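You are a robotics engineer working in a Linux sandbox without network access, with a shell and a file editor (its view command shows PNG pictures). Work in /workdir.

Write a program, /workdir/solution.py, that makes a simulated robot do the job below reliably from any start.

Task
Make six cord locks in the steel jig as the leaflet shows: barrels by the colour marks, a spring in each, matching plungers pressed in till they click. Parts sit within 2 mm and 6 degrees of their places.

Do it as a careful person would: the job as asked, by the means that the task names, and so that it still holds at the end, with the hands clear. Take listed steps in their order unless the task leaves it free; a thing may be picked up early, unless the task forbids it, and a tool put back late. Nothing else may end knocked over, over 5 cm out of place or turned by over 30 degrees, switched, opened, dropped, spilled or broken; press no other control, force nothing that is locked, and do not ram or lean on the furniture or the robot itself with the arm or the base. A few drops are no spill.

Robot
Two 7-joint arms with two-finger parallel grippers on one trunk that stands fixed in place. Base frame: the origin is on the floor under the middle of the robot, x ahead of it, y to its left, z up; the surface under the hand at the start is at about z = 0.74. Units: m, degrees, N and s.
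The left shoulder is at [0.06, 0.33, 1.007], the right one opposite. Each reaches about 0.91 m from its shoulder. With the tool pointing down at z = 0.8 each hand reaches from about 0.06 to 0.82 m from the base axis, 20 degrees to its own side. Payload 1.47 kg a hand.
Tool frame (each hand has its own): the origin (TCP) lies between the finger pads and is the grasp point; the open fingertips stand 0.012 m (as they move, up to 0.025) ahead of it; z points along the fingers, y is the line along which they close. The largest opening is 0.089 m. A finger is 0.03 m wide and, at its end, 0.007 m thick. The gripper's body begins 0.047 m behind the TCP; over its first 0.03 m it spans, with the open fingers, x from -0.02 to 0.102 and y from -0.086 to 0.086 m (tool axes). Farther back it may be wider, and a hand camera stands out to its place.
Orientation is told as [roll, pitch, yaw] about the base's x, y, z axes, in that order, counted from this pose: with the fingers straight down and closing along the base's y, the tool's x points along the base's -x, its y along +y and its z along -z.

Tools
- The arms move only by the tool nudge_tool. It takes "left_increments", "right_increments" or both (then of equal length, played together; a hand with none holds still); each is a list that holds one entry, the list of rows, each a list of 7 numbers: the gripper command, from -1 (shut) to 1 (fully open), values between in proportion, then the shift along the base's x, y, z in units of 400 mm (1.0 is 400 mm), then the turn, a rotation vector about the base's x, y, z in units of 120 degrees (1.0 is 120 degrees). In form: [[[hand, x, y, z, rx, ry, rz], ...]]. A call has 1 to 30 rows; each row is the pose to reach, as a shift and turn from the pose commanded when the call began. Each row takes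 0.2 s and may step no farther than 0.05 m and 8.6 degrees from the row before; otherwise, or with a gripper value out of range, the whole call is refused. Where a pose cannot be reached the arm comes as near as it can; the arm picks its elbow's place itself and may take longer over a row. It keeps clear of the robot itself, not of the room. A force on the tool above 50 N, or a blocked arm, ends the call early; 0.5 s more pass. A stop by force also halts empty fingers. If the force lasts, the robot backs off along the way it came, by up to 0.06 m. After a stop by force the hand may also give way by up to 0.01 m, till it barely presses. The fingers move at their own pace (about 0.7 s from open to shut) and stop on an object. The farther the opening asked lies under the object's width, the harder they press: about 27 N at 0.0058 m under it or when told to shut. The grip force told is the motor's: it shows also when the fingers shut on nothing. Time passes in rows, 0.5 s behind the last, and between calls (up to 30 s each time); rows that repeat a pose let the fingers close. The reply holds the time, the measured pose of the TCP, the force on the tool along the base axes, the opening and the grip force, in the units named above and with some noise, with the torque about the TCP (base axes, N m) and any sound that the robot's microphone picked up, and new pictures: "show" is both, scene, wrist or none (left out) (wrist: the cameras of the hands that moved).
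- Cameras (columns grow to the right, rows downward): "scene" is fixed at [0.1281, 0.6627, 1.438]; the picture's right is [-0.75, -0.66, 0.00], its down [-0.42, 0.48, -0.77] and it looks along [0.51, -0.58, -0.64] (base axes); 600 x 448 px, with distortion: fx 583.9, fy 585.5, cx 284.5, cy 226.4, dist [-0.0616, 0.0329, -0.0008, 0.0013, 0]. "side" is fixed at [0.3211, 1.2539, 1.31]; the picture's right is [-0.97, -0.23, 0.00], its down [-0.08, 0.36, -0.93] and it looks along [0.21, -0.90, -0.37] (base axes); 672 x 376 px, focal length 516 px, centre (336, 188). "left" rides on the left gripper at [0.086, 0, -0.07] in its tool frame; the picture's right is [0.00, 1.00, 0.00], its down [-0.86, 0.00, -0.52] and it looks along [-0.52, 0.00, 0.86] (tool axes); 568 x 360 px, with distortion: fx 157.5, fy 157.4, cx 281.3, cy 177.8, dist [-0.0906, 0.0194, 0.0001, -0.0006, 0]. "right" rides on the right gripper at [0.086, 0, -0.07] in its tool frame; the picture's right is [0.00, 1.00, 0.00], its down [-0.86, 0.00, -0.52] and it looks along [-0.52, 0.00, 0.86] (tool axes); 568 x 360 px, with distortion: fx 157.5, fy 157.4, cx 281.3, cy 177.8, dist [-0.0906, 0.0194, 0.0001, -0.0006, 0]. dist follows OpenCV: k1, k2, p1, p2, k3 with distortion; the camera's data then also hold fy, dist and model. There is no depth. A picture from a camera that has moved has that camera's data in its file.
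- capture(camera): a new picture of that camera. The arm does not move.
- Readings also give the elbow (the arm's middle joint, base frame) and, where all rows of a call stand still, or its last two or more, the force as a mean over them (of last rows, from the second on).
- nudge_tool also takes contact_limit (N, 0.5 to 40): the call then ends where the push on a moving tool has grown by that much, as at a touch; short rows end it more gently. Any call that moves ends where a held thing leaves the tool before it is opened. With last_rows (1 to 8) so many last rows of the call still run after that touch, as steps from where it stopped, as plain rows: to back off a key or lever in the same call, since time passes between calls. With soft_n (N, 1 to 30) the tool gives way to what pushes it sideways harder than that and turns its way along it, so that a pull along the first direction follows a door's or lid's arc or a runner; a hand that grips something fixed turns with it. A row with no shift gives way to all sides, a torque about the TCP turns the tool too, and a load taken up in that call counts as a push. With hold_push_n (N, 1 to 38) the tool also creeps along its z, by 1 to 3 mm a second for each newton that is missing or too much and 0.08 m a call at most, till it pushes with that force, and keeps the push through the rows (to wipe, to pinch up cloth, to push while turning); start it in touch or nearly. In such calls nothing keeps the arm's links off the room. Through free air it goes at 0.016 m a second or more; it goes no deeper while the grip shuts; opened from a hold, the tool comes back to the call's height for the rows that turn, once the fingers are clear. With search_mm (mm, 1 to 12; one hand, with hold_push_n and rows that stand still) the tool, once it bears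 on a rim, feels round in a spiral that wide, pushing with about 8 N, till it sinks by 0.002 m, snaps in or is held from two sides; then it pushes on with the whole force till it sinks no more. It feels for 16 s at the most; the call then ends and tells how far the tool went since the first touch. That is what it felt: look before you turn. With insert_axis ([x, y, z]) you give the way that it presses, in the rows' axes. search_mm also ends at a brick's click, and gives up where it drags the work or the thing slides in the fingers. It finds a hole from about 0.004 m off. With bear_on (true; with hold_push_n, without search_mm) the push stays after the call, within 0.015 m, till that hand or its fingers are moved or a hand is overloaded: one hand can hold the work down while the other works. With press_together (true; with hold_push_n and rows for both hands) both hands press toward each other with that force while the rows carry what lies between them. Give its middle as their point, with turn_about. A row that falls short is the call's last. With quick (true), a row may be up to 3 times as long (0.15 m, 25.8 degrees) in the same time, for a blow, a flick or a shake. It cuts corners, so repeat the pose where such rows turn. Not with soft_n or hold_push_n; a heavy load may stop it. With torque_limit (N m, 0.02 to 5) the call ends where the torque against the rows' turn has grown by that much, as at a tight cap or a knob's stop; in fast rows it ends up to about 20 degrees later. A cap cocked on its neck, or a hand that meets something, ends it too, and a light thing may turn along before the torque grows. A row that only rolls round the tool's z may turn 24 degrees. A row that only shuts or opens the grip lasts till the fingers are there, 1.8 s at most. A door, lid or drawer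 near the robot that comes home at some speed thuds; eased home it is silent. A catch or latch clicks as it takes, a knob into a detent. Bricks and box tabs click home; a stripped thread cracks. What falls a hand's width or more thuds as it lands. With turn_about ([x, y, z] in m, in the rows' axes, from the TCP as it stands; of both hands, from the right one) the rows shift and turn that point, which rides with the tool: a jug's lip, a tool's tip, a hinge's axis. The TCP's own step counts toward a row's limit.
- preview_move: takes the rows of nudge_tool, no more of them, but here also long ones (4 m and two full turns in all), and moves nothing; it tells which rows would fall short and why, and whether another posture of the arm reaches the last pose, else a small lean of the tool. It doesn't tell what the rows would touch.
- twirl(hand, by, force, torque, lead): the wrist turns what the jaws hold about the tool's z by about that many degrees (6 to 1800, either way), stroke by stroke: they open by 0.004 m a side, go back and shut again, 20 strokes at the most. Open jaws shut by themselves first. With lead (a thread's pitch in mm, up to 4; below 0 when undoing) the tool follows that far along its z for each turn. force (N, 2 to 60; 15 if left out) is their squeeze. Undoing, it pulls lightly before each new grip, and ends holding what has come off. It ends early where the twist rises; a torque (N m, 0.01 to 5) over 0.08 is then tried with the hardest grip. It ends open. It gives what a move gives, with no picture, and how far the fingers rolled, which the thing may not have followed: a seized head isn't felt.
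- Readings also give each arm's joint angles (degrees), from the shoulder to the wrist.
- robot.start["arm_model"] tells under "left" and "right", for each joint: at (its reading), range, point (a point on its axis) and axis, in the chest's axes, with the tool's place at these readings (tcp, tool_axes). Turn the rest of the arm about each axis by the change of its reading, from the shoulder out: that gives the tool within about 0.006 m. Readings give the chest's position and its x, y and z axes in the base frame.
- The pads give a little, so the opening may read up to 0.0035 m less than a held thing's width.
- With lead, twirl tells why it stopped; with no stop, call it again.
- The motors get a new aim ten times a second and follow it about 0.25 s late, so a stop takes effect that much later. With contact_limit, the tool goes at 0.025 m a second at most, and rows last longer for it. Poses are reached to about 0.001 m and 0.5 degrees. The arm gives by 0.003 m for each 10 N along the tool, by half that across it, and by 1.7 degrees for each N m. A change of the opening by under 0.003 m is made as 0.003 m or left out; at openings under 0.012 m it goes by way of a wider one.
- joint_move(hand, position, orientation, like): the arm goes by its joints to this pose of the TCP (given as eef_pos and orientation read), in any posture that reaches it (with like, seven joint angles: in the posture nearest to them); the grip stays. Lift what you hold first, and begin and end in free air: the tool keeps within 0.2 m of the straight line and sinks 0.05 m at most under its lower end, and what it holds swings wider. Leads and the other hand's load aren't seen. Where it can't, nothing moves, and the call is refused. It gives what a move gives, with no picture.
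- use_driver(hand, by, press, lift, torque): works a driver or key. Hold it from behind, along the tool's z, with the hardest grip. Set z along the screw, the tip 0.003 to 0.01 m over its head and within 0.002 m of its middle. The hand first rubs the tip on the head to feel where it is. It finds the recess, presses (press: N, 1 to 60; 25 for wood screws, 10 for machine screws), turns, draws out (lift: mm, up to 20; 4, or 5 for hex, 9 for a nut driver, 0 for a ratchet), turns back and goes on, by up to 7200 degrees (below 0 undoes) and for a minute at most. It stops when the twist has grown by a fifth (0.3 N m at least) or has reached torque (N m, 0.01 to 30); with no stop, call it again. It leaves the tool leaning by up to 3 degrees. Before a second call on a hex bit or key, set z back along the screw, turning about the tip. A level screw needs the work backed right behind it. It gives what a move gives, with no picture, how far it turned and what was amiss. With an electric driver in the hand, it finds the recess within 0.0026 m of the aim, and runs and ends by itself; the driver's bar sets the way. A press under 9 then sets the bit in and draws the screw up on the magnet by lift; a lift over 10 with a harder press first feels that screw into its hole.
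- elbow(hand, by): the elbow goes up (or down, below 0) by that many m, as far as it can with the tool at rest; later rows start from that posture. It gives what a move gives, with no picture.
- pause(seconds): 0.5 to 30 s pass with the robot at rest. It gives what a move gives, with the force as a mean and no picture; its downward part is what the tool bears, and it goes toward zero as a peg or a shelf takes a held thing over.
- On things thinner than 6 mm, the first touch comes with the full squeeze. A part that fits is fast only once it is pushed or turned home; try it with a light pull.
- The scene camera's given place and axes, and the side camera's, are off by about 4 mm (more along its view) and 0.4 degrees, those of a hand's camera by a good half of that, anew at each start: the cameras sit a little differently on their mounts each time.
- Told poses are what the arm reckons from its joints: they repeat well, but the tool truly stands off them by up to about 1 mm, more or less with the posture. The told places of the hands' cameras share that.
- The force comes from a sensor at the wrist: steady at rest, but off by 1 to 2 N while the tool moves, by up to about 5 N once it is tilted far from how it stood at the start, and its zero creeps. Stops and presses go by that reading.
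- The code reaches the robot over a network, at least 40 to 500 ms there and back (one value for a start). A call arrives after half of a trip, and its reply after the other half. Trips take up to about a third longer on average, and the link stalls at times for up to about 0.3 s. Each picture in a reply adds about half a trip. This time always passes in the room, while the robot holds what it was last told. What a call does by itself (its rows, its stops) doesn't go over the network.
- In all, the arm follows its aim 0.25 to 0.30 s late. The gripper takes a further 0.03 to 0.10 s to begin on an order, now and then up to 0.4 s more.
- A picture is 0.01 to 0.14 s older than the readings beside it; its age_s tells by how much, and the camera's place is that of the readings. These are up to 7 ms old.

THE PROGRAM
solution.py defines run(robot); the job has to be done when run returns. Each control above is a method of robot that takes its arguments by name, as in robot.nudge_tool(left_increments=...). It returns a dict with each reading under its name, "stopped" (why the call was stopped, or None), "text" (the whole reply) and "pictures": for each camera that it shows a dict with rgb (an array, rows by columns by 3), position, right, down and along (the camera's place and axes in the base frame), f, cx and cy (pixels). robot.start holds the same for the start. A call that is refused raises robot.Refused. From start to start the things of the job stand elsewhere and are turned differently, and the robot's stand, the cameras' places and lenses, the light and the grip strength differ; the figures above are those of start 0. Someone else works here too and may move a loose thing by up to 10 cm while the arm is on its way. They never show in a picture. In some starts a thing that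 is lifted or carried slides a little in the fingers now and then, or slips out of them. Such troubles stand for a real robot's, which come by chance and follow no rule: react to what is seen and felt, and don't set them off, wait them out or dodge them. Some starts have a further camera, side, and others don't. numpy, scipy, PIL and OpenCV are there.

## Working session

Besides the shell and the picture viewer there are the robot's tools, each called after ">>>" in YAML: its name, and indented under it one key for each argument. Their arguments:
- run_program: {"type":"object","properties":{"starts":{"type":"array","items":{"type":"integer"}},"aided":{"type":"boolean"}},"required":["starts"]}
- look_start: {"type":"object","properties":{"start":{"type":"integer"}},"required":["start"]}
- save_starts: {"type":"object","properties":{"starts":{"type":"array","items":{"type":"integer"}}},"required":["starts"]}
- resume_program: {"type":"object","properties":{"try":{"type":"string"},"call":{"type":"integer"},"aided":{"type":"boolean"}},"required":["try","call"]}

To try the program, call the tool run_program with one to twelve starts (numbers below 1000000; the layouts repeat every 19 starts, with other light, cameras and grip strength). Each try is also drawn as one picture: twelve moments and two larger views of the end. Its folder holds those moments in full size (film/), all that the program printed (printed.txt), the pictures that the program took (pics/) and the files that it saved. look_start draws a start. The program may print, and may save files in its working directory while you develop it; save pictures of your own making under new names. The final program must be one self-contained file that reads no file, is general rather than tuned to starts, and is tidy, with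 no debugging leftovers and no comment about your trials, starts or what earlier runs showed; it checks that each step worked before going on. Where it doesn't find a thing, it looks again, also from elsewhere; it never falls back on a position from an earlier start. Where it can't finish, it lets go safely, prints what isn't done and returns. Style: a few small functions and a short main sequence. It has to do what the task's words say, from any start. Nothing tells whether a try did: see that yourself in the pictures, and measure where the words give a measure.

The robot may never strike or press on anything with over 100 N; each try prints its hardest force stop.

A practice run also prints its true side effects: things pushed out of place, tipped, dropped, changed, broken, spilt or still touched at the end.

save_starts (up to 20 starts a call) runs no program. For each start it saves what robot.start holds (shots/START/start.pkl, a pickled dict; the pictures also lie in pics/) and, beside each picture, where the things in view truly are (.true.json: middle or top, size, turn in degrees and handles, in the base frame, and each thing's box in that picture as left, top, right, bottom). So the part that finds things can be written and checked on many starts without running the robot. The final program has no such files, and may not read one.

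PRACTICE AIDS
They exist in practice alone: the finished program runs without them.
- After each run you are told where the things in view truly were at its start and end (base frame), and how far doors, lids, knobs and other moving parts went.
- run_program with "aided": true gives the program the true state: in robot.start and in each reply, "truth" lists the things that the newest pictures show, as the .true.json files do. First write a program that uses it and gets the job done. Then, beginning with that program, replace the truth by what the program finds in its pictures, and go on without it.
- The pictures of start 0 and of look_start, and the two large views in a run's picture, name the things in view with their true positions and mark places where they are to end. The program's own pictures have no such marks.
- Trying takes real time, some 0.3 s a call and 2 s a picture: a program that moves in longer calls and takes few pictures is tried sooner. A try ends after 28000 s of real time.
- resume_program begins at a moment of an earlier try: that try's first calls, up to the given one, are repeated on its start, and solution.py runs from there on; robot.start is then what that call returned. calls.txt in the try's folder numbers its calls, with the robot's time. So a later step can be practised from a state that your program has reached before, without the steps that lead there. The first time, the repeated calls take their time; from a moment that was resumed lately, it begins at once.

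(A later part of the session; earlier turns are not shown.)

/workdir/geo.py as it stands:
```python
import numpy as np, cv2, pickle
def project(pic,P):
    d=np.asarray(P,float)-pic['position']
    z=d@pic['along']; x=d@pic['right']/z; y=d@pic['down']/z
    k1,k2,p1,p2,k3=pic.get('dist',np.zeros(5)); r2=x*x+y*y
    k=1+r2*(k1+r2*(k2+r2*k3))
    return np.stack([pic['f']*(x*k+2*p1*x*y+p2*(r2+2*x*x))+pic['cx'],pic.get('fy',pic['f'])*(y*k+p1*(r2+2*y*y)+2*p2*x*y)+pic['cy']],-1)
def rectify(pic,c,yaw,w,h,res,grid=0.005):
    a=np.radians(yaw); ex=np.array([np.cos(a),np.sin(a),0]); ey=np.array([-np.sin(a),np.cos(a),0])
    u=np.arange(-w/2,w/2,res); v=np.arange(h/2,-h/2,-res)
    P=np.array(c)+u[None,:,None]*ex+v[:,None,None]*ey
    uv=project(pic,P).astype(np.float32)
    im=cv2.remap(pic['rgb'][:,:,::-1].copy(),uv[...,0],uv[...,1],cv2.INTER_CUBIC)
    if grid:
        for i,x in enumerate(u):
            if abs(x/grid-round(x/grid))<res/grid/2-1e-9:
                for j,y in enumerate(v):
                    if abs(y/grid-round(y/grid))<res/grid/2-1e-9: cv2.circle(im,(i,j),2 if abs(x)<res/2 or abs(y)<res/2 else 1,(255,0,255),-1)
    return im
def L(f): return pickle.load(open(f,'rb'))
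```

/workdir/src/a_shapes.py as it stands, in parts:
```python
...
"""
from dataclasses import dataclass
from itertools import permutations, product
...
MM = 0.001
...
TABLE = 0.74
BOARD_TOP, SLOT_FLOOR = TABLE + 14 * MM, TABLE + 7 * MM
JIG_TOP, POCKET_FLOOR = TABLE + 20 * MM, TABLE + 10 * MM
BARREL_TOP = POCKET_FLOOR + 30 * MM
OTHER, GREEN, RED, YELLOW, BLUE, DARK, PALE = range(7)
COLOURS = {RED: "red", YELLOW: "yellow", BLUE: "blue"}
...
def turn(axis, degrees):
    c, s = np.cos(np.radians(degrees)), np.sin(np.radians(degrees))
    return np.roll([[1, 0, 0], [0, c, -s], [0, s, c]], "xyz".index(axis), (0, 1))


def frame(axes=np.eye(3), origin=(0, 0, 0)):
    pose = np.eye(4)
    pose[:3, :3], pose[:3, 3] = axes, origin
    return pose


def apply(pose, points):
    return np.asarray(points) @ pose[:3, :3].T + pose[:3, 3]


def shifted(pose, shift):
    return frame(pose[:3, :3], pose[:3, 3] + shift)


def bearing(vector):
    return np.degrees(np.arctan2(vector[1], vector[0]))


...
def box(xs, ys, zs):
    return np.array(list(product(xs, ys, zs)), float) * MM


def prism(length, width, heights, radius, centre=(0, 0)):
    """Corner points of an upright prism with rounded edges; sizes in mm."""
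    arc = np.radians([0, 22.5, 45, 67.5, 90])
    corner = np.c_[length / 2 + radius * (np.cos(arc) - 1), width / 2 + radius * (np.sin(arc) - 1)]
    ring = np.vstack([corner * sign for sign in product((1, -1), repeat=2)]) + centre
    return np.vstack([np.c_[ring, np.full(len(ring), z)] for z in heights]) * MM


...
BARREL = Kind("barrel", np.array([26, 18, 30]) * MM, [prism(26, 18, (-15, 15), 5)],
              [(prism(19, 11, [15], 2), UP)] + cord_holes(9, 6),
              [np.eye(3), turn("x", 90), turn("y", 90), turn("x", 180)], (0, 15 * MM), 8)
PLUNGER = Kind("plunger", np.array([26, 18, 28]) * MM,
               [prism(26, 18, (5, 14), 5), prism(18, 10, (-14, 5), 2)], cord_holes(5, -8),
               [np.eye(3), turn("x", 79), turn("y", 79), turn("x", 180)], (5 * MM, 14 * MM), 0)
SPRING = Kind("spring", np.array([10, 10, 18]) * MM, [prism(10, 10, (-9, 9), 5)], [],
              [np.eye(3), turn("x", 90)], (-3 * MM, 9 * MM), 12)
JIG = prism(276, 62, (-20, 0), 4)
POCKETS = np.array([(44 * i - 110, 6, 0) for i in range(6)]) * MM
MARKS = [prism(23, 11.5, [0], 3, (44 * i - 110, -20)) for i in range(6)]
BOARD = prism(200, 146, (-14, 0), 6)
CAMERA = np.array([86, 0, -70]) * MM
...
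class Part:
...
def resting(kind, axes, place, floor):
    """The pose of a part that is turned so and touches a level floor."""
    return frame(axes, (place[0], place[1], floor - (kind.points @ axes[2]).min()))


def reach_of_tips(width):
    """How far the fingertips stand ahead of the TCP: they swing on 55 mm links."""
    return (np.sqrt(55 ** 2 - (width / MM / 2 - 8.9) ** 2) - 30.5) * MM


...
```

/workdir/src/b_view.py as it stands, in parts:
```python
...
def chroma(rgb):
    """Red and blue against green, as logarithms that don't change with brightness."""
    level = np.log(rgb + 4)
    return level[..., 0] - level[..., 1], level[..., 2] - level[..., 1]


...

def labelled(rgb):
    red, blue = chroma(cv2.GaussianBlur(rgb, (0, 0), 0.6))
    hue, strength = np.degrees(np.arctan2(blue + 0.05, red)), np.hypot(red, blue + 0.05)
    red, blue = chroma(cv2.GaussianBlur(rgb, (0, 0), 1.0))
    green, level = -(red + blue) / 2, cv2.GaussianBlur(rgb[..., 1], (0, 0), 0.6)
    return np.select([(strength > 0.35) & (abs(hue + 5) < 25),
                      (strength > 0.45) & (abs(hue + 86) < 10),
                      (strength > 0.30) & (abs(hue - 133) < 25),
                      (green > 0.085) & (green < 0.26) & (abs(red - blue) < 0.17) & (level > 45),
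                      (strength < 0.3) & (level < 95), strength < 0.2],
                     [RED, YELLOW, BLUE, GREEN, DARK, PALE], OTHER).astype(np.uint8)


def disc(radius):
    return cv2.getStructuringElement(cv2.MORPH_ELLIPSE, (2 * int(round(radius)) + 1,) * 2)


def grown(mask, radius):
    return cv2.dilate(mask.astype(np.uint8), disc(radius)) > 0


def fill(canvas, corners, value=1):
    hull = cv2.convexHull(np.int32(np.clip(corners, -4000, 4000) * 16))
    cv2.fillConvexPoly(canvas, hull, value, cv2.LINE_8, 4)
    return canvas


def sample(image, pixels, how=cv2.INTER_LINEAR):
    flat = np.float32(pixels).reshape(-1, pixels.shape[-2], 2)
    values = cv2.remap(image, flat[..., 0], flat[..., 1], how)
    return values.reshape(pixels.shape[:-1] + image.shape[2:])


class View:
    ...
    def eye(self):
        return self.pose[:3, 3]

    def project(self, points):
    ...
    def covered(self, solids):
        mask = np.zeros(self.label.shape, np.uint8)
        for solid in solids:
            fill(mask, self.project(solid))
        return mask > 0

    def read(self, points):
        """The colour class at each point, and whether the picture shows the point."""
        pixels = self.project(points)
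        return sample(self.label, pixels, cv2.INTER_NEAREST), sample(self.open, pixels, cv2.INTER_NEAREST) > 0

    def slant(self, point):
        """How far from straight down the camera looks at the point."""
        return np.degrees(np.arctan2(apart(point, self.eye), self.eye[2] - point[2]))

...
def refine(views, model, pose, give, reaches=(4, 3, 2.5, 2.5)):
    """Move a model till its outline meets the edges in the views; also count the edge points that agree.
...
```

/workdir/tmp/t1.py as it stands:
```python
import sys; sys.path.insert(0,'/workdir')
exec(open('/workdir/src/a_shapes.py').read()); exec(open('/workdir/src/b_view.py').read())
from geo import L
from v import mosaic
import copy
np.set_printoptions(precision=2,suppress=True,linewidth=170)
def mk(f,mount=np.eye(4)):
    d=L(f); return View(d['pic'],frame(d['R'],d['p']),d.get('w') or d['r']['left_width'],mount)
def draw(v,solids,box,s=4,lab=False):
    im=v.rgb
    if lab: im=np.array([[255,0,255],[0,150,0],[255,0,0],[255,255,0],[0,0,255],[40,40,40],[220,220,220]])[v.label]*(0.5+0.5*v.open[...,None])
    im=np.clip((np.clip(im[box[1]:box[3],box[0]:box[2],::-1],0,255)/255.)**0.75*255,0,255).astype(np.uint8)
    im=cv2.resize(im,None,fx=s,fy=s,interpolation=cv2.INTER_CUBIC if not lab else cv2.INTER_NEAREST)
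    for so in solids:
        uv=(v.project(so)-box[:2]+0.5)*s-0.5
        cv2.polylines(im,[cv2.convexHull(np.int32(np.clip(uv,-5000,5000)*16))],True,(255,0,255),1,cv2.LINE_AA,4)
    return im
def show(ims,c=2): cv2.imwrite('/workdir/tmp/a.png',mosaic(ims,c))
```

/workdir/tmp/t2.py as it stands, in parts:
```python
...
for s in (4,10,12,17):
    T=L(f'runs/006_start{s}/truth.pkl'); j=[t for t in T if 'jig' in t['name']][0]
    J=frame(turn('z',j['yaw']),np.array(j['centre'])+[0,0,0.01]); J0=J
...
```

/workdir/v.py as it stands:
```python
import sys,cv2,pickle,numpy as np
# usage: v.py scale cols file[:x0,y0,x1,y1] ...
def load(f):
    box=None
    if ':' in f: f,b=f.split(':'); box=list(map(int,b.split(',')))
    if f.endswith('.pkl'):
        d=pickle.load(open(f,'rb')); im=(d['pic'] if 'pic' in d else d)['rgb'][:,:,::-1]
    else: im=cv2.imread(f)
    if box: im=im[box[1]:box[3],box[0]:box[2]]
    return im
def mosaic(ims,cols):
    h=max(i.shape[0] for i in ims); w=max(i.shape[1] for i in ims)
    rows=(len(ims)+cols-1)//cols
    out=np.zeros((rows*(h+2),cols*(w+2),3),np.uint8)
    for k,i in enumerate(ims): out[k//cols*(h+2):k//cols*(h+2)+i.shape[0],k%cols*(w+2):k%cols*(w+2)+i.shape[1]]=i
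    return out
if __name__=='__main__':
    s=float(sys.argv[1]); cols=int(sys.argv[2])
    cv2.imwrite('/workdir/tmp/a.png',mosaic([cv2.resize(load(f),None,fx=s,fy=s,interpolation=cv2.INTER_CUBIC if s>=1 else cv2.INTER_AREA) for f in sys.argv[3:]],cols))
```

View /workdir/tmp/a.png

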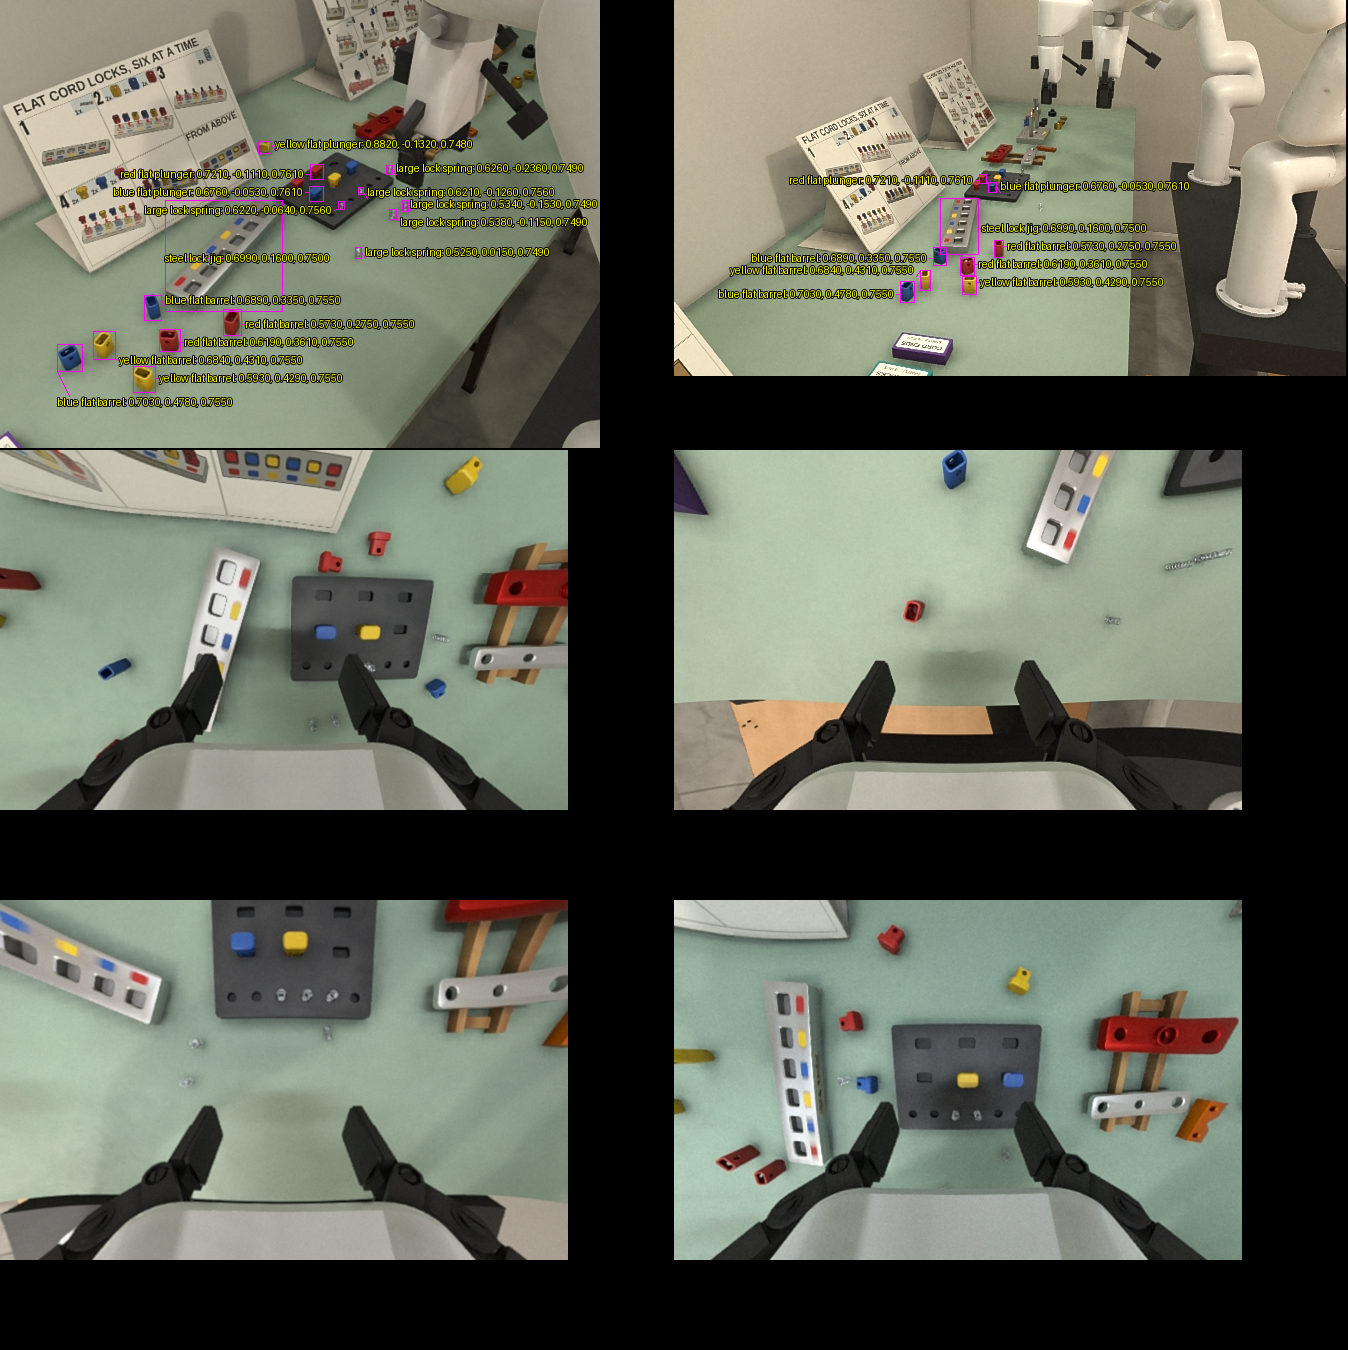

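```bash
cd /workdir; cat > tmp/t3.py <<'E'
exec(open('/workdir/tmp/t1.py').read())
M=L('tmp/M.pkl')
def tips(width,dt=0,dg=0,dx=0,th=7):
    gap,tip=width/MM/2+dg,reach_of_tips(width)/MM+dt
    return [box((-15-dx,15+dx),(s*gap,s*(gap+th)),(tip-16,tip)) for s in (1,-1)]
def calib(files,**k):
    vs=[mk(f) for f in files]; w=np.mean([L(f)['w'] for f in files])
    hand=np.linalg.inv(vs[0].pose)@vs[0].tool
    model=[(apply(hand,b),DARK) for b in tips(w,**k)]
    for v in vs: v.pose=np.eye(4); v.open[:]=1
    P,n=refine(vs,model,np.eye(4),[2.5,2.5,2.5,.25,.25,.25],(8,5,3,2.5,2.5))
    return np.linalg.inv(P),n,w,hand
def six(P): return np.r_[P[:3,3]/MM,Rotation.from_matrix(P[:3,:3]).as_rotvec(degrees=True)]
if __name__=='__main__':
  for s in (4,10,12,17):
    print(s,'ref',six(M[s]))
    for names in (['sv_left%d'%i for i in range(4)],['jig0','jig1','jig2'],['bar0','bar1','bar2']):
        P,n,w,hand=calib([f'runs/006_start{s}/{x}.pkl' for x in names])
        # error at fingertip and at nadir point
        D=np.linalg.inv(hand)@P@np.linalg.inv(M[s])@hand
        print('   ',six(P),n,round(w,4),'err tip',(apply(D,[0,0,0.02])-[0,0,0.02])/MM,'nadir',(apply(D,[0.086,0,0.06])-[0.086,0,0.06])/MM)
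E
python3 tmp/t3.py
```

```text
4 ref [ 0.43 -1.49  5.4   0.45  0.12  0.11]
    [ 0.85 -2.4   6.63  0.01  0.16  0.07] 419 0.0888 err tip [-0.51  0.52  0.88] nadir [-0.82  0.45  1.54]
    [ 0.3  -2.07  5.86  0.03  0.07  0.05] 253 0.0888 err tip [-0.36 -0.2   0.08] nadir [-0.65 -0.29  0.71]
    [ 0.87 -2.63  6.5   0.08  0.1   0.06] 149 0.0399 err tip [-0.13  0.43  1.  ] nadir [-0.39  0.35  1.54]
10 ref [ 0.96  0.13  2.05 -0.35  0.37  0.07]
    [ 1.76  0.59  3.11 -0.07  0.1   0.05] 384 0.0888 err tip [-0.5   0.24  1.08] nadir [-0.31  0.27  0.66]
    [ 1.71  0.94  3.58 -0.03  0.05 -0.03] 219 0.0888 err tip [-0.99  0.11  1.35] nadir [-0.77  0.01  0.87]
    [ 2.01  0.78  4.16 -0.01  0.02  0.  ] 113 0.04 err tip [-1.11  0.36  1.97] nadir [-0.88  0.31  1.45]
12 ref [ 0.13  0.87  0.81 -0.03  0.1   0.15]
    [-0.11  0.25  2.15 -0.06  0.12  0.14] 373 0.0888 err tip [-0.22 -0.18  1.42] nadir [-0.24 -0.21  1.47]
    [-0.55  0.23  2.01 -0.07  0.07  0.13] 254 0.0888 err tip [-0.13 -0.73  1.29] nadir [-0.16 -0.76  1.35]
    [ 0.71  0.29  2.55 -0.    0.05  0.1 ] 129 0.0396 err tip [-0.36  0.51  1.82] nadir [-0.35  0.43  1.78]
17 ref [-0.73 -1.04  2.84 -0.03  0.07  0.2 ]
    [-0.89 -0.9   4.17 -0.03  0.06  0.07] 400 0.0889 err tip [-0.81 -0.12  1.07] nadir [-0.81 -0.33  1.07]
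    [-0.58 -0.45  4.4   0.01  0.05  0.05] 255 0.0889 err tip [-1.24  0.17  1.1 ] nadir [-1.21 -0.07  1.03]
    [-0.64 -1.08  4.27  0.04  0.04  0.03] 134 0.04 err tip [-0.6   0.11  1.36] nadir [-0.54 -0.17  1.25]
```

```bash
cd /workdir; cat > tmp/t4.py <<'E'
__name__='x'
exec(open('/workdir/tmp/t3.py').read())
from scipy.optimize import least_squares
def err(k,pr=False):
    o=[];N=0
    for s in (4,10,12,17):
        for names in (['sv_left%d'%i for i in range(4)],['bar0','bar1','bar2']):
            P,n,w,hand=calib([f'runs/006_start{s}/{x}.pkl' for x in names],dt=k[0],dg=k[1],dx=k[2],th=k[3])
            D=np.linalg.inv(hand)@P@np.linalg.inv(M[s])@hand
            e=np.r_[(apply(D,[0,0,0.02])-[0,0,0.02])/MM,(apply(D,[0.086,0,0.06])-[0.086,0,0.06])/MM]; o.append(e);N+=n
    o=np.array(o); print(k,N,o.mean(0),o.std(0))
for k in ([0,0,0,7],[-1,0,0,7],[-1,0,-.3,7],[-1,0.2,-.3,6.6],[-0.7,0.2,-.3,6.6],[-1,0,-.3,6.5],[-1,0.3,-.5,6.2],[-1,0,-.5,6.0]): err(k)
ims=[]
for s,n in ((4,'sv_left1'),(12,'sv_left1'),(12,'bar1'),(17,'bar1')):
    f=f'runs/006_start{s}/{n}.pkl'
    v=mk(f,M[s]); w=L(f)['w']
    ims.append(draw(v,[apply(v.tool,p) for p in tips(w)],(175,200,260,275) if w>0.08 else (225,190,310,265),7))
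show(ims)
E
python3 tmp/t4.py
```

```text
[0, 0, 0, 7] 2101 [-0.53  0.23  1.32 -0.54  0.14  1.34] [0.3  0.26 0.37 0.24 0.3  0.33]
[-1, 0, 0, 7] 2107 [-0.54  0.23  0.34 -0.56  0.14  0.38] [0.3  0.25 0.38 0.24 0.3  0.33]
[-1, 0, -0.3, 7] 2094 [-0.75  0.23  0.32 -0.77  0.12  0.36] [0.3  0.26 0.38 0.24 0.32 0.34]
[-1, 0.2, -0.3, 6.6] 1841 [-0.88  0.23  0.31 -0.9   0.11  0.35] [0.44 0.24 0.66 0.37 0.3  0.59]
[-0.7, 0.2, -0.3, 6.6] 1842 [-0.88  0.23  0.61 -0.9   0.11  0.64] [0.44 0.24 0.66 0.37 0.3  0.59]
[-1, 0, -0.3, 6.5] 1809 [-1.45  0.23  0.95 -1.47  0.1   0.99] [0.58 0.24 0.94 0.52 0.28 0.86]
[-1, 0.3, -0.5, 6.2] 1605 [-1.07  0.22  0.55 -1.08  0.11  0.57] [1.04 0.23 1.18 1.   0.3  1.12]
[-1, 0, -0.5, 6.0] 1611 [-1.92  0.2   1.57 -1.92  0.09  1.58] [1.38 0.23 1.66 1.35 0.29 1.6 ]
```

View /workdir/tmp/a.png

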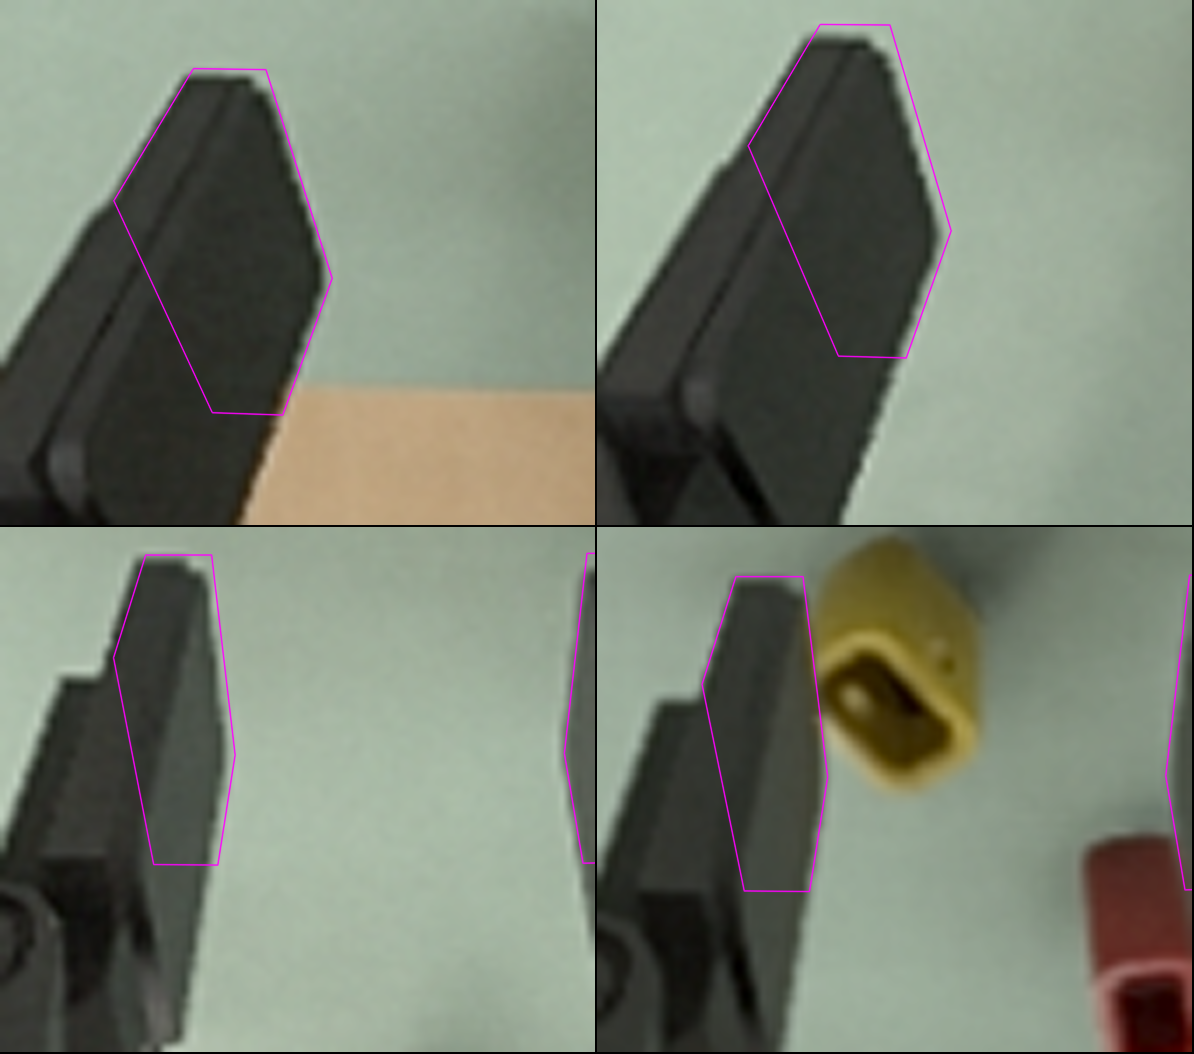

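```bash
cd /workdir; sed -i 's/^for k in .*/for k in ([-1,0,0,7.3],[-1.2,0,0,7.2],[-1,0,0.2,7.2],[-1,0.1,0,7.2],[-1,-0.1,0,7.4],[-1,0,0,7.5]): err(k)/' tmp/t4.py; python3 tmp/t4.py
```

```text
[-1, 0, 0, 7.3] 2119 [-0.04  0.24 -0.09 -0.04  0.11 -0.09] [0.33 0.26 0.3  0.28 0.31 0.33]
[-1.2, 0, 0, 7.2] 2096 [-0.21  0.24 -0.14 -0.22  0.12 -0.11] [0.31 0.26 0.27 0.27 0.3  0.29]
[-1, 0, 0.2, 7.2] 2100 [-0.03  0.23  0.07 -0.03  0.11  0.07] [0.31 0.26 0.27 0.26 0.29 0.27]
[-1, 0.1, 0, 7.2] 2104 [-0.    0.24 -0.2  -0.01  0.12 -0.18] [0.33 0.26 0.28 0.29 0.3  0.31]
[-1, -0.1, 0, 7.4] 2106 [-0.07  0.24 -0.   -0.07  0.11 -0.02] [0.33 0.27 0.32 0.29 0.32 0.35]
[-1, 0, 0, 7.5] 2107 [ 0.3   0.24 -0.42  0.31  0.11 -0.45] [0.41 0.27 0.46 0.36 0.32 0.48]
```

```bash
cd /workdir; cat > tmp/t5.py <<'E'
exec(open('/workdir/tmp/t1.py').read())
def feats(v):
    rgb=v.rgb
    lv=np.log(rgb+4)
    bg=np.log(cv2.medianBlur(np.clip(rgb,0,255).astype(np.uint8),25).astype(np.float32)+4)
    d=lv-bg
    g=cv2.GaussianBlur(-(d[...,1]-(d[...,0]+d[...,2])/2),(0,0),1.0)
    l=lv.mean(2)
    tex=cv2.GaussianBlur(abs(cv2.GaussianBlur(l,(0,0),0.6)-cv2.GaussianBlur(l,(0,0),2.0)),(0,0),1.2)
    br=cv2.GaussianBlur(d.mean(2),(0,0),1.0)
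    return g/0.12,tex/0.12,br/0.6
ims=[]
for s in (4,10,12,17):
    T=L(f'runs/006_start{s}/truth.pkl'); sp=[t for t in T if 'spring' in t['name']]
    for n,k in (('spr0',0),('spr3',3),('sv_right1',1),('sv_right0',4)):
        v=mk(f'runs/006_start{s}/{n}.pkl'); c=v.project(np.array(sp[k]['centre'])).astype(int)
        c=np.clip(c,20,(548,340))
        b=(c[0]-20,c[1]-20,c[0]+20,c[1]+20)
        ims.append(draw(v,[],b,4))
        for f in feats(v):
            ims.append(cv2.resize(np.repeat(np.uint8(np.clip(f[b[1]:b[3],b[0]:b[2]],0,1)*255)[...,None],3,2),None,fx=4,fy=4,interpolation=cv2.INTER_NEAREST))
show(ims,8)
E
python3 tmp/t5.py
```

```text
(no output)
```

View /workdir/tmp/a.png

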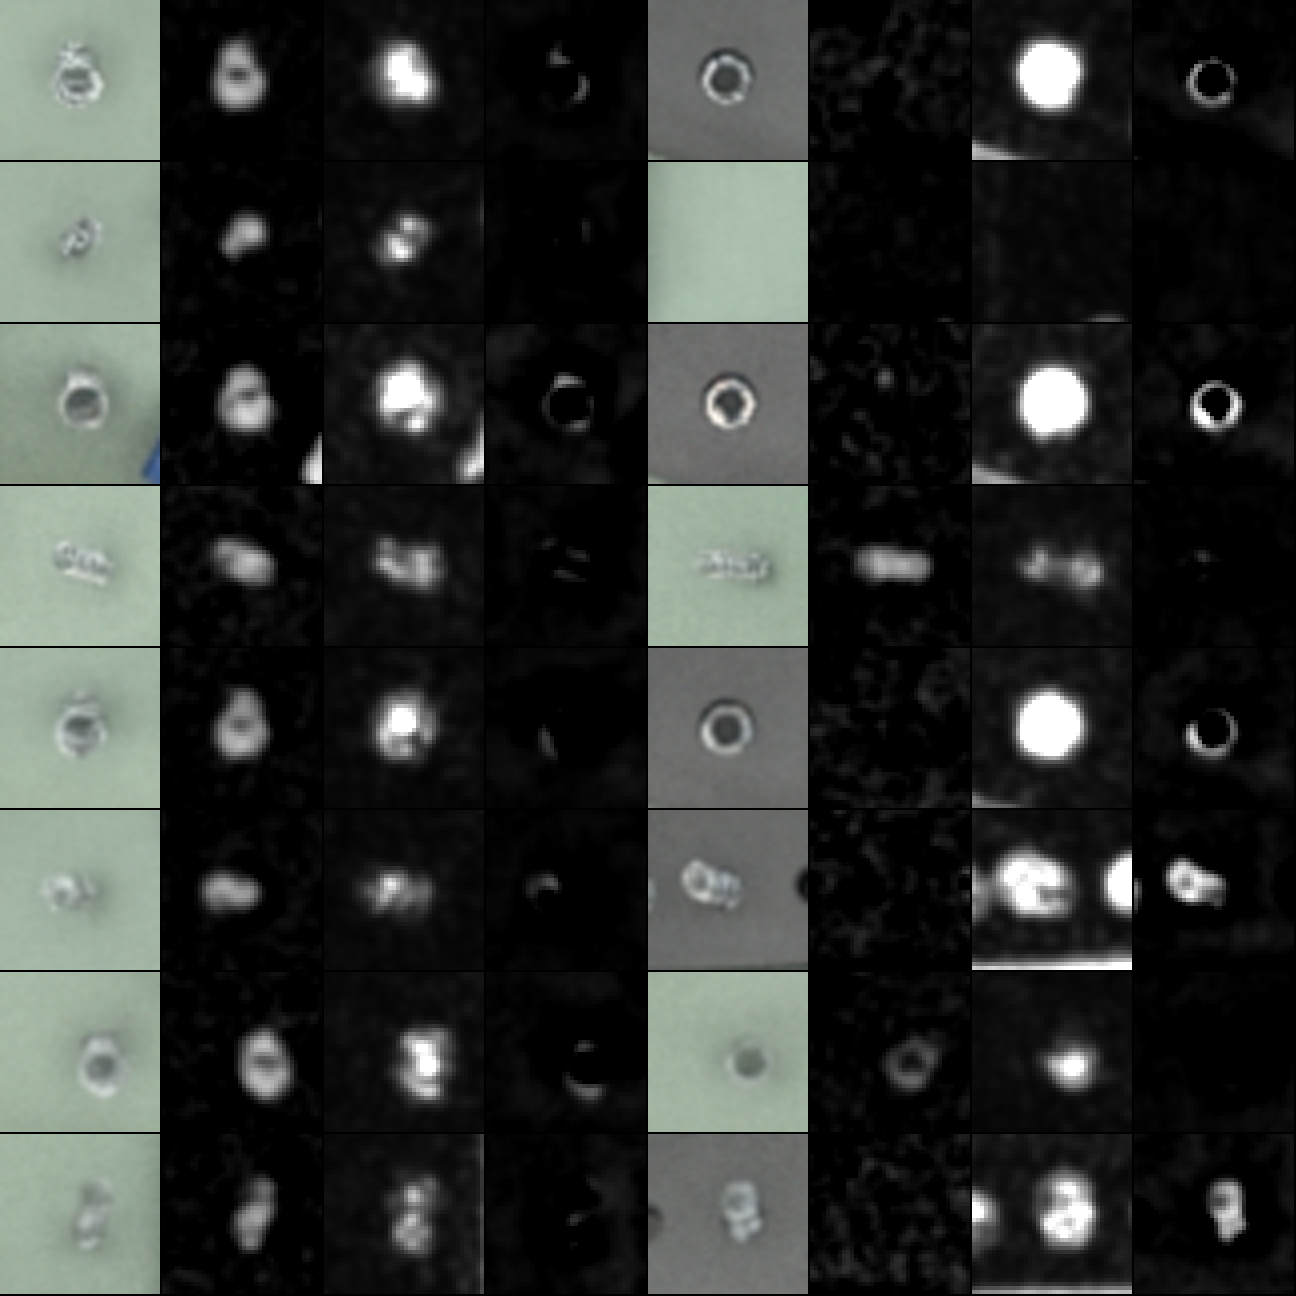

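```bash
cd /workdir; df -h . | tail -1; du -sh runs/*; ls runs/006_start4 runs/006_start4/pics | head -70 | tr '\n' ' '; cat runs/006_start4/pics/$(ls runs/006_start4/pics | grep json | grep -v true | tail -1); python3 v.py 3 1 start0/pics/000_side.png:100,40,400,300
```

```text
/dev/vda        252G  1.6G   80G   2% /
14M	runs/002_start0
32M	runs/003_start18
5.6M	runs/004_start18
18M	runs/005_start18
23M	runs/006_start10
24M	runs/006_start12
25M	runs/006_start17
23M	runs/006_start4
runs/006_start4: bar0.pkl bar1.pkl bar2.pkl calls.txt film film.png jig0.pkl jig1.pkl jig2.pkl pics plu0.pkl plu1.pkl printed.txt solution.py spr0.pkl spr1.pkl spr2.pkl spr3.pkl sv_left0.pkl sv_left1.pkl sv_left2.pkl sv_left3.pkl sv_right0.pkl sv_right1.pkl sv_right2.pkl sv_right3.pkl truth.pkl  runs/006_start4/pics: 000_left.json 000_left.png 000_right.json 000_right.png 000_scene.json 000_scene.png 000_side.json 000_side.png 005_right.json 005_right.png 007_right.json 007_right.png 010_right.json 010_right.png 012_right.json 012_right.png 016_left.json 016_left.png 018_left.json 018_left.png 021_left.json 021_left.png 023_left.json 023_left.png 025_scene.json 025_scene.png 026_side.json 026_side.png 031_left.json 031_left.png 036_left.json 036_left.png 041_left.json 041_left.png 046_left.json 046_left.png 050_left.json 050_left.png 055_left.json 055_left.png {"position": [0.6831, -0.096, 0.9106], "right": [-0.0005, -1.0, -0.0013], "down": [-0.981, 0.0002, 0.1939], "along": [-0.1939, 0.0013, -0.981], "f": 157.5, "cx": 281.3, "cy": 177.8, "fy": 157.4, "dist": [-0.0906, 0.0194, 0.0001, -0.0006, 0], "model": "radial", "age_s": 0.027}
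```

View /workdir/tmp/a.png

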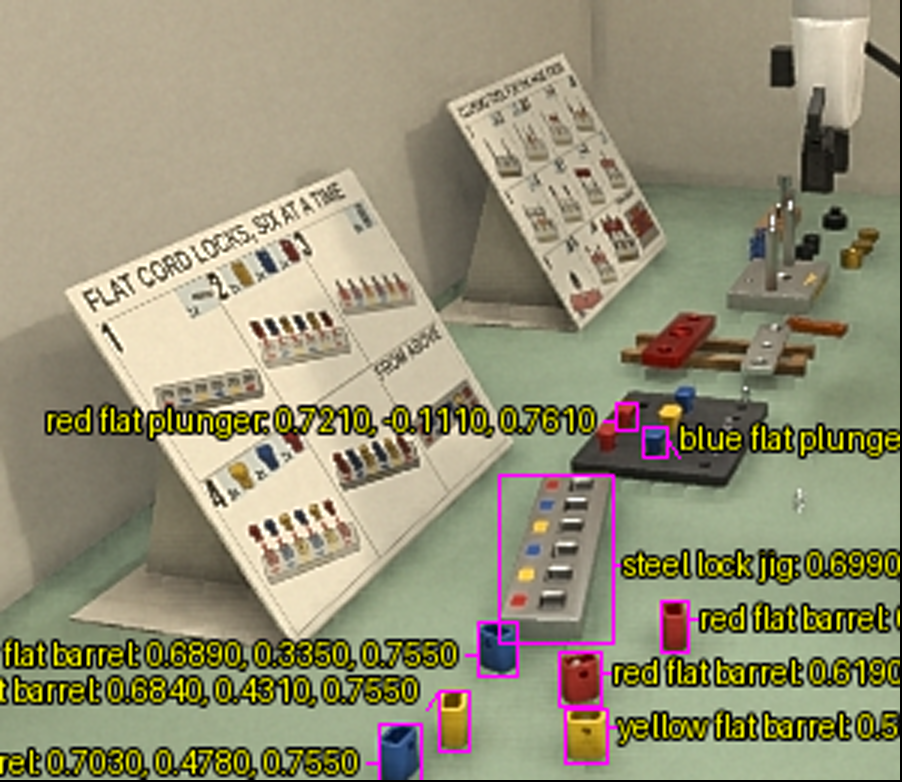

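```bash
cd /workdir; python3 - <<'E'
import re
a=open('src/a_shapes.py').read()
a=a.replace("OTHER, GREEN, RED, YELLOW, BLUE, DARK, PALE = range(7)","OTHER, GREEN, RED, YELLOW, BLUE, DARK, PALE, WIRE = range(8)")
open('src/a_shapes.py','w').write(a)
b=open('src/b_view.py').read()
old=b[b.index("def labelled(rgb):"):b.index("def disc(radius):")]
new='''def labelled(rgb):
    """Each pixel's colour class."""
    red, blue = chroma(cv2.GaussianBlur(rgb, (0, 0), 0.6))
    hue, strength = np.degrees(np.arctan2(blue + 0.05, red)), np.hypot(red, blue + 0.05)
    red, blue = chroma(cv2.GaussianBlur(rgb, (0, 0), 1.0))
    green, level = -(red + blue) / 2, cv2.GaussianBlur(rgb[..., 1], (0, 0), 0.6)
    label = np.select([(strength > 0.35) & (abs(hue + 5) < 25),
                       (strength > 0.45) & (abs(hue + 86) < 10),
                       (strength > 0.30) & (abs(hue - 133) < 25),
                       (green > 0.085) & (green < 0.26) & (abs(red - blue) < 0.17) & (level > 45),
                       (strength < 0.3) & (level < 95), strength < 0.2],
                      [RED, YELLOW, BLUE, GREEN, DARK, PALE], OTHER).astype(np.uint8)
    label[wiry(green, level) & ~grown(strength > 0.28, 2)] = WIRE
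    return label


def wiry(green, level):
    """Small patches that are greyer than the table, or lighter than the black board, round them."""
    greyer = cv2.morphologyEx(green.clip(0, 0.16), cv2.MORPH_BLACKHAT, disc(10)) > 0.04
    ground = cv2.medianBlur(np.uint8(level.clip(0, 255)), 25)
    patches = np.where(ground < 100, (level > 1.2 * ground + 3) & (green < 0.07), greyer)
    return binary_fill_holes(cv2.morphologyEx(np.uint8(patches), cv2.MORPH_CLOSE, disc(1)))


'''
b=b.replace(old,new)
b+='''

def mount_error(views, width):
    """How the camera sits on the hand against its told place, from the outlines of the fingertips."""
    hand, tip, gap = np.linalg.inv(views[0].pose) @ views[0].tool, reach_of_tips(width) / MM - 1, width / MM / 2
    model = [(apply(hand, box((-15, 15), (side * gap, side * (gap + 7.3)), (tip - 16, tip))), DARK) for side in (1, -1)]
    plain = [copy(view) for view in views]
    for view in plain:
        view.pose, view.open = np.eye(4), np.ones_like(view.open)
    return np.linalg.inv(refine(plain, model, np.eye(4), (2.5, 2.5, 2.5, 0.25, 0.25, 0.25), (8, 5, 3, 2.5, 2.5))[0])
'''
open('src/b_view.py','w').write(b)
a=open('src/a_shapes.py').read()
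a=a.replace("from dataclasses import dataclass","from copy import copy\nfrom dataclasses import dataclass")
open('src/a_shapes.py','w').write(a)
E
cat > src/c_scene.py <<'E'


# ---------------------------------------------------------------- the table as seen from above

CELL, CORNER, CELLS = 2 * MM, np.array([0.1, -0.66]), (480, 740)


def cell_of(points):
    """Map pixels (column, row) of points; rows run along x."""
    return ((np.asarray(points)[..., :2] - CORNER) / CELL)[..., ::-1]


def point_of(cells, height):
    places = np.asarray(cells)[..., ::-1] * CELL + CORNER
    return np.concatenate([places, np.full(places.shape[:-1] + (1,), height)], -1)


def lookup(chart, points):
    cells = np.rint(cell_of(points)).astype(int)
    return chart[cells[..., 1].clip(0, CELLS[0] - 1), cells[..., 0].clip(0, CELLS[1] - 1)]


def footprint(solid):
    return fill(np.zeros(CELLS, np.uint8), cell_of(solid)) > 0


def fused(views, height, hidden=()):
    """For each cell at this height, the share of the views that show each colour class there."""
    points = point_of(np.stack(np.indices(CELLS)[::-1], -1), height).astype(np.float32)
    votes = np.zeros(CELLS + (8,), np.float32)
    for view in views:
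        steep = (view.eye[2] - height) / np.linalg.norm(points - view.eye, axis=2)
        near = np.nonzero(steep > 0.5)
        pixels = np.rint(view.project(points[near])).astype(int)
        shown = np.pad(view.open & ~grown(view.covered(hidden), 3), 1)
        columns, rows = (pixels + 1).clip(0, np.array(shown.shape[::-1]) - 1).T
        votes[near + (np.pad(view.label, 1)[rows, columns],)] += shown[rows, columns] * steep[near] ** 4
    return votes / (votes.sum(2, keepdims=True) + 1e-6)


def patches(mask, smallest, largest, height):
    """The middles of the patches whose area, in square mm, lies between the two."""
    _, _, stats, middles = cv2.connectedComponentsWithStats(np.uint8(mask))
    areas = stats[1:, cv2.CC_STAT_AREA] * (CELL / MM) ** 2
    return point_of(middles[1:][(areas >= smallest) & (areas <= largest)], height)


def find_jig(views):
    """The jig's pose and the colours of its marks: six coloured patches in a row on a pale bar."""
    share = fused(views, JIG_TOP)
    colours = share[..., list(COLOURS)]
    marks = np.array([mark.mean(0) for mark in MARKS])
    steel = box(range(-132, 133, 44), (-20, 6, 24), [0])
    beside = np.vstack([box(range(-110, 111, 44), (-45, 45), [0]), box((-152, 152), (-20, 20), [0])])
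    tests = [(colours.max(2), marks, 1), (share[..., PALE] + share[..., WIRE], steel, 1), (share[..., PALE], beside, -1)]
    seeds = patches(colours.max(2) > 0.5, 100, 600, JIG_TOP)
    best, pose = 1.2, None
    for yaw in np.arange(0, 360, 1.5) if len(seeds) else ():
        axes = turn("z", yaw)
        origins = (seeds[:, None] - marks @ axes.T).reshape(-1, 1, 3)
        scores = sum(sign * lookup(chart, origins + spots @ axes.T).mean(1) for chart, spots, sign in tests)
        if scores.max() > best:
            best, pose = scores.max(), frame(axes, origins[scores.argmax(), 0])
    if pose is None:
        return None
    return Jig(pose, [list(COLOURS)[lookup(colours, apply(pose, mark * 0.5 + mark.mean(0) * 0.5)).sum(0).argmax()]
                      for mark in MARKS]).seen_in(views, (6, 4, 3, 2.5))


@dataclass(eq=False)
class Jig:
    pose: np.ndarray
    colours: list

    def seen_in(self, views, reaches=(4, 3, 2.5, 2.5)):
        """The jig as these views show it, or None if its marks aren't where they were."""
        pose, agreed = refine(views, list(zip(MARKS, self.colours)), self.pose, (8, 8, 1.5, 0.2, 0.2, 4), reaches)
        level = frame(turn("z", bearing(pose[:, 0])), (*pose[:2, 3], JIG_TOP))
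        return Jig(level, self.colours) if agreed > 40 else None

    def pocket(self, index):
        return apply(self.pose, POCKETS[index])


def find_board(views):
    """The black board's corner points, or none."""
    dark = binary_fill_holes(fused(views, BOARD_TOP)[..., DARK] > 0.5)
    outlines = cv2.findContours(cv2.morphologyEx(np.uint8(dark), cv2.MORPH_OPEN, disc(4)), cv2.RETR_EXTERNAL,
                                cv2.CHAIN_APPROX_SIMPLE)[0]
    for outline in outlines:
        rectangle = cv2.minAreaRect(outline)
        if np.allclose(np.sort(rectangle[1]) * CELL, BOARD_SIZE, rtol=0.15):
            return np.vstack([point_of(cv2.boxPoints(rectangle), height) for height in (TABLE, BOARD_TOP)])
    return np.zeros((0, 3))


def clutter(views, known):
    """Heights of whatever else stands on the table: low things, and leaflets that lean back."""
    share = fused(views, TABLE + 5 * MM, known)
    taken = cv2.morphologyEx(np.uint8((share.sum(2) > 0.5) & (share[..., GREEN] < 0.2)), cv2.MORPH_OPEN, disc(2))
    wide = cv2.morphologyEx(cv2.morphologyEx(taken, cv2.MORPH_CLOSE, disc(2)), cv2.MORPH_OPEN, np.ones((45, 65)))
    wide = grown(wide, 10) & (taken > 0) & (point_of(np.stack(np.indices(CELLS)[::-1], -1), 0)[..., 0] > 0.6)
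    ramp = np.cumsum(np.maximum.accumulate(wide), 0) * CELL * 1.9
    return np.float32(TABLE + np.maximum(taken * 34 * MM, np.minimum(ramp, 0.3)))


# ---------------------------------------------------------------- telling parts

PATCH = 45


class Patch:
    """What a view shows round a point, flattened onto the level of that point at 1 mm a pixel."""

    def __init__(self, view, point, colour):
        self.eye, self.point = view.eye, point
        steps = np.arange(-PATCH, PATCH + 1) * MM
        points = point + np.stack([*np.meshgrid(steps, steps), np.zeros((len(steps),) * 2)], -1)
        pixels = view.project(points)
        self.shown = sample(view.open, pixels, cv2.INTER_NEAREST).astype(np.float32)
        self.colour = sample(np.float32(view.label == colour), pixels) * self.shown
        rivals = sample(np.float32(np.isin(view.label, [c for c in COLOURS if c != colour])), pixels)
        self.evidence = 2 * self.colour - self.shown * (1 - 0.7 * rivals)
        self.level = np.log(sample(view.rgb.max(2), pixels) + 10)

    def drawn(self, solids):
        canvas = np.zeros(self.shown.shape, np.uint8)
        for solid in solids:
            flat = self.eye + (solid - self.eye) * ((self.point[2] - self.eye[2]) / (solid[:, 2:] - self.eye[2]))
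            flat = (flat - self.point)[:, :2] / MM + PATCH
            fill(canvas, flat - 0.4 * np.sign(flat - flat.mean(0)))
        return canvas

    def overlap(self, part):
        """Areas that the part's outline and its colour have in common, and that they cover together."""
        drawn = self.drawn(part.solids)
        return (self.colour * drawn).sum(), (np.maximum(self.colour, drawn * self.shown) * grown(drawn, 5)).sum()

    def darkness(self, part):
        """How much darker than the rest of it the part is where it should have openings."""
        holes = [apply(part.pose, hole) for hole, outward in part.kind.openings
                 if (self.eye - part.place) @ (part.pose[:3, :3] @ outward) > 0.03]
        weights = self.drawn(part.solids) * self.colour + 1e-9
        return ((np.average(self.level, weights=weights) - self.level) * self.drawn(holes) * self.shown).sum()


def guesses(colour, point, floors):
    for kind in [SPRING] if colour == WIRE else [BARREL, PLUNGER]:
        for rest, floor in product(kind.rests, floors):
            standing = abs(rest[2, 2]) > 0.9
            if standing or floor != SLOT_FLOOR:
                for yaw in range(0, 180 if standing or kind is SPRING else 360, 180 if standing and kind is SPRING else 15):
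                    yield Part(kind, colour, resting(kind, turn("z", yaw) @ rest, point, floor))


def identify(views, colour, point, floors, search=10):
    """The part that best explains the colour near a point, and how well it does, from 0 to 1."""
    views = sorted((view for view in views if view.slant(point) < 58 and view.read(point[None])[1]),
                   key=lambda view: view.slant(point))[:3]
    flats = [Patch(view, np.append(point[:2], TABLE + 15 * MM), colour) for view in views]
    scored = []
    for part in guesses(colour, point, floors) if flats else ():
        fit = sum(cv2.matchTemplate(flat.evidence, np.float32(flat.drawn(part.solids)[search:-search, search:-search]),
                                    cv2.TM_CCORR) for flat in flats)
        _, score, _, shift = cv2.minMaxLoc(fit)
        scored.append((score, replace(part, pose=shifted(part.pose, np.append(np.subtract(shift, search), 0) * MM))))
    if not scored:
        return None, 0
    scored.sort(key=lambda entry: -entry[0])
    part = max(scored[:20], key=lambda entry: entry[0] + sum(flat.darkness(entry[1]) for flat in flats))[1]
    if colour != WIRE:
        part.pose = refine(views, part.model, part.pose, (3, 3, 0.3, 0.1, 0.1, 8), (3, 2.5, 2.5))[0]
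    common, together = np.sum([flat.overlap(part) for flat in flats], 0)
    return part, common / (together + 1)
E
python3 - <<'E'
a=open('/workdir/src/a_shapes.py').read()
a=a.replace("from dataclasses import dataclass","from dataclasses import dataclass, replace")
a=a.replace("BOARD = prism(200, 146, (-14, 0), 6)","BOARD_SIZE = (146 * MM, 200 * MM)")
open('/workdir/src/a_shapes.py','w').write(a)
t=open('/workdir/tmp/t1.py').read()
t=t.replace("exec(open('/workdir/src/b_view.py').read())","exec(open('/workdir/src/b_view.py').read()); exec(open('/workdir/src/c_scene.py').read())").replace("import copy\n","").replace("[220,220,220]]","[220,220,220],[0,255,255]]")
open('/workdir/tmp/t1.py','w').write(t)
E
cat > tmp/t6.py <<'E'
exec(open('/workdir/tmp/t1.py').read())
import time
PAL=np.array([[255,0,255],[0,150,0],[255,0,0],[255,255,0],[0,0,255],[40,40,40],[220,220,220],[0,255,255]])
def survey(s):
    vs=[]
    for side in ('left','right'):
        fs=[f'runs/006_start{s}/sv_{side}{i}.pkl' for i in range(4)]
        m=mount_error([mk(f) for f in fs],0.0888); vs+=[mk(f,m) for f in fs]
    return vs
if __name__=='__main__':
  ims=[]
  for s in (4,10,12,17):
    vs=survey(s); t=time.time()
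    jig=find_jig(vs); t1=time.time(); board=find_board(vs)
    T=L(f'runs/006_start{s}/truth.pkl'); j=[t for t in T if 'jig' in t['name']][0]
    print(s,jig.pose[:3,3]*1000,bearing(jig.pose[:,0]),jig.colours,j['centre'],j['yaw'],t1-t,board[:4,:2].round(3).tolist())
    sh=fused(vs,0.755)
    ims.append(np.uint8(sh@PAL[:,::-1])[::-1,::-1])
    H=clutter(vs,[apply(jig.pose,JIG),board])
    ims.append(cv2.cvtColor(np.uint8(np.sqrt((H-TABLE).clip(0)/0.3)*255),cv2.COLOR_GRAY2BGR)[::-1,::-1])
  show([cv2.resize(i[:430],None,fx=.9,fy=.9,interpolation=cv2.INTER_AREA) for i in ims])
E
python3 tmp/t6.py
```

```text
4 [640.85  60.28 760.  ] -18.968459935670055 [2, 4, 3, 4, 3, 2] [0.641, 0.059, 0.75] -19.0 0.6685001850128174 [[0.586, -0.262], [0.586, -0.054], [0.746, -0.054], [0.746, -0.262]]
10 [665.38 196.38 760.  ] -5.847791093374278 [2, 4, 3, 4, 3, 2] [0.665, 0.196, 0.75] -6.0 0.4536316394805908 [[0.743, -0.162], [0.587, -0.159], [0.591, 0.047], [0.747, 0.044]]
12 [566.82 249.08 760.  ] 67.49068230690497 [2, 4, 3, 4, 3, 2] [0.568, 0.248, 0.75] 67.0 0.7096052169799805 [[0.492, -0.158], [0.492, 0.044], [0.646, 0.044], [0.646, -0.158]]
17 [623.24  49.38 760.  ] 33.491266157261705 [2, 4, 3, 4, 3, 2] [0.624, 0.048, 0.75] 34.0 0.48052334785461426 [[0.54, -0.302], [0.54, -0.102], [0.694, -0.102], [0.694, -0.302]]
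```

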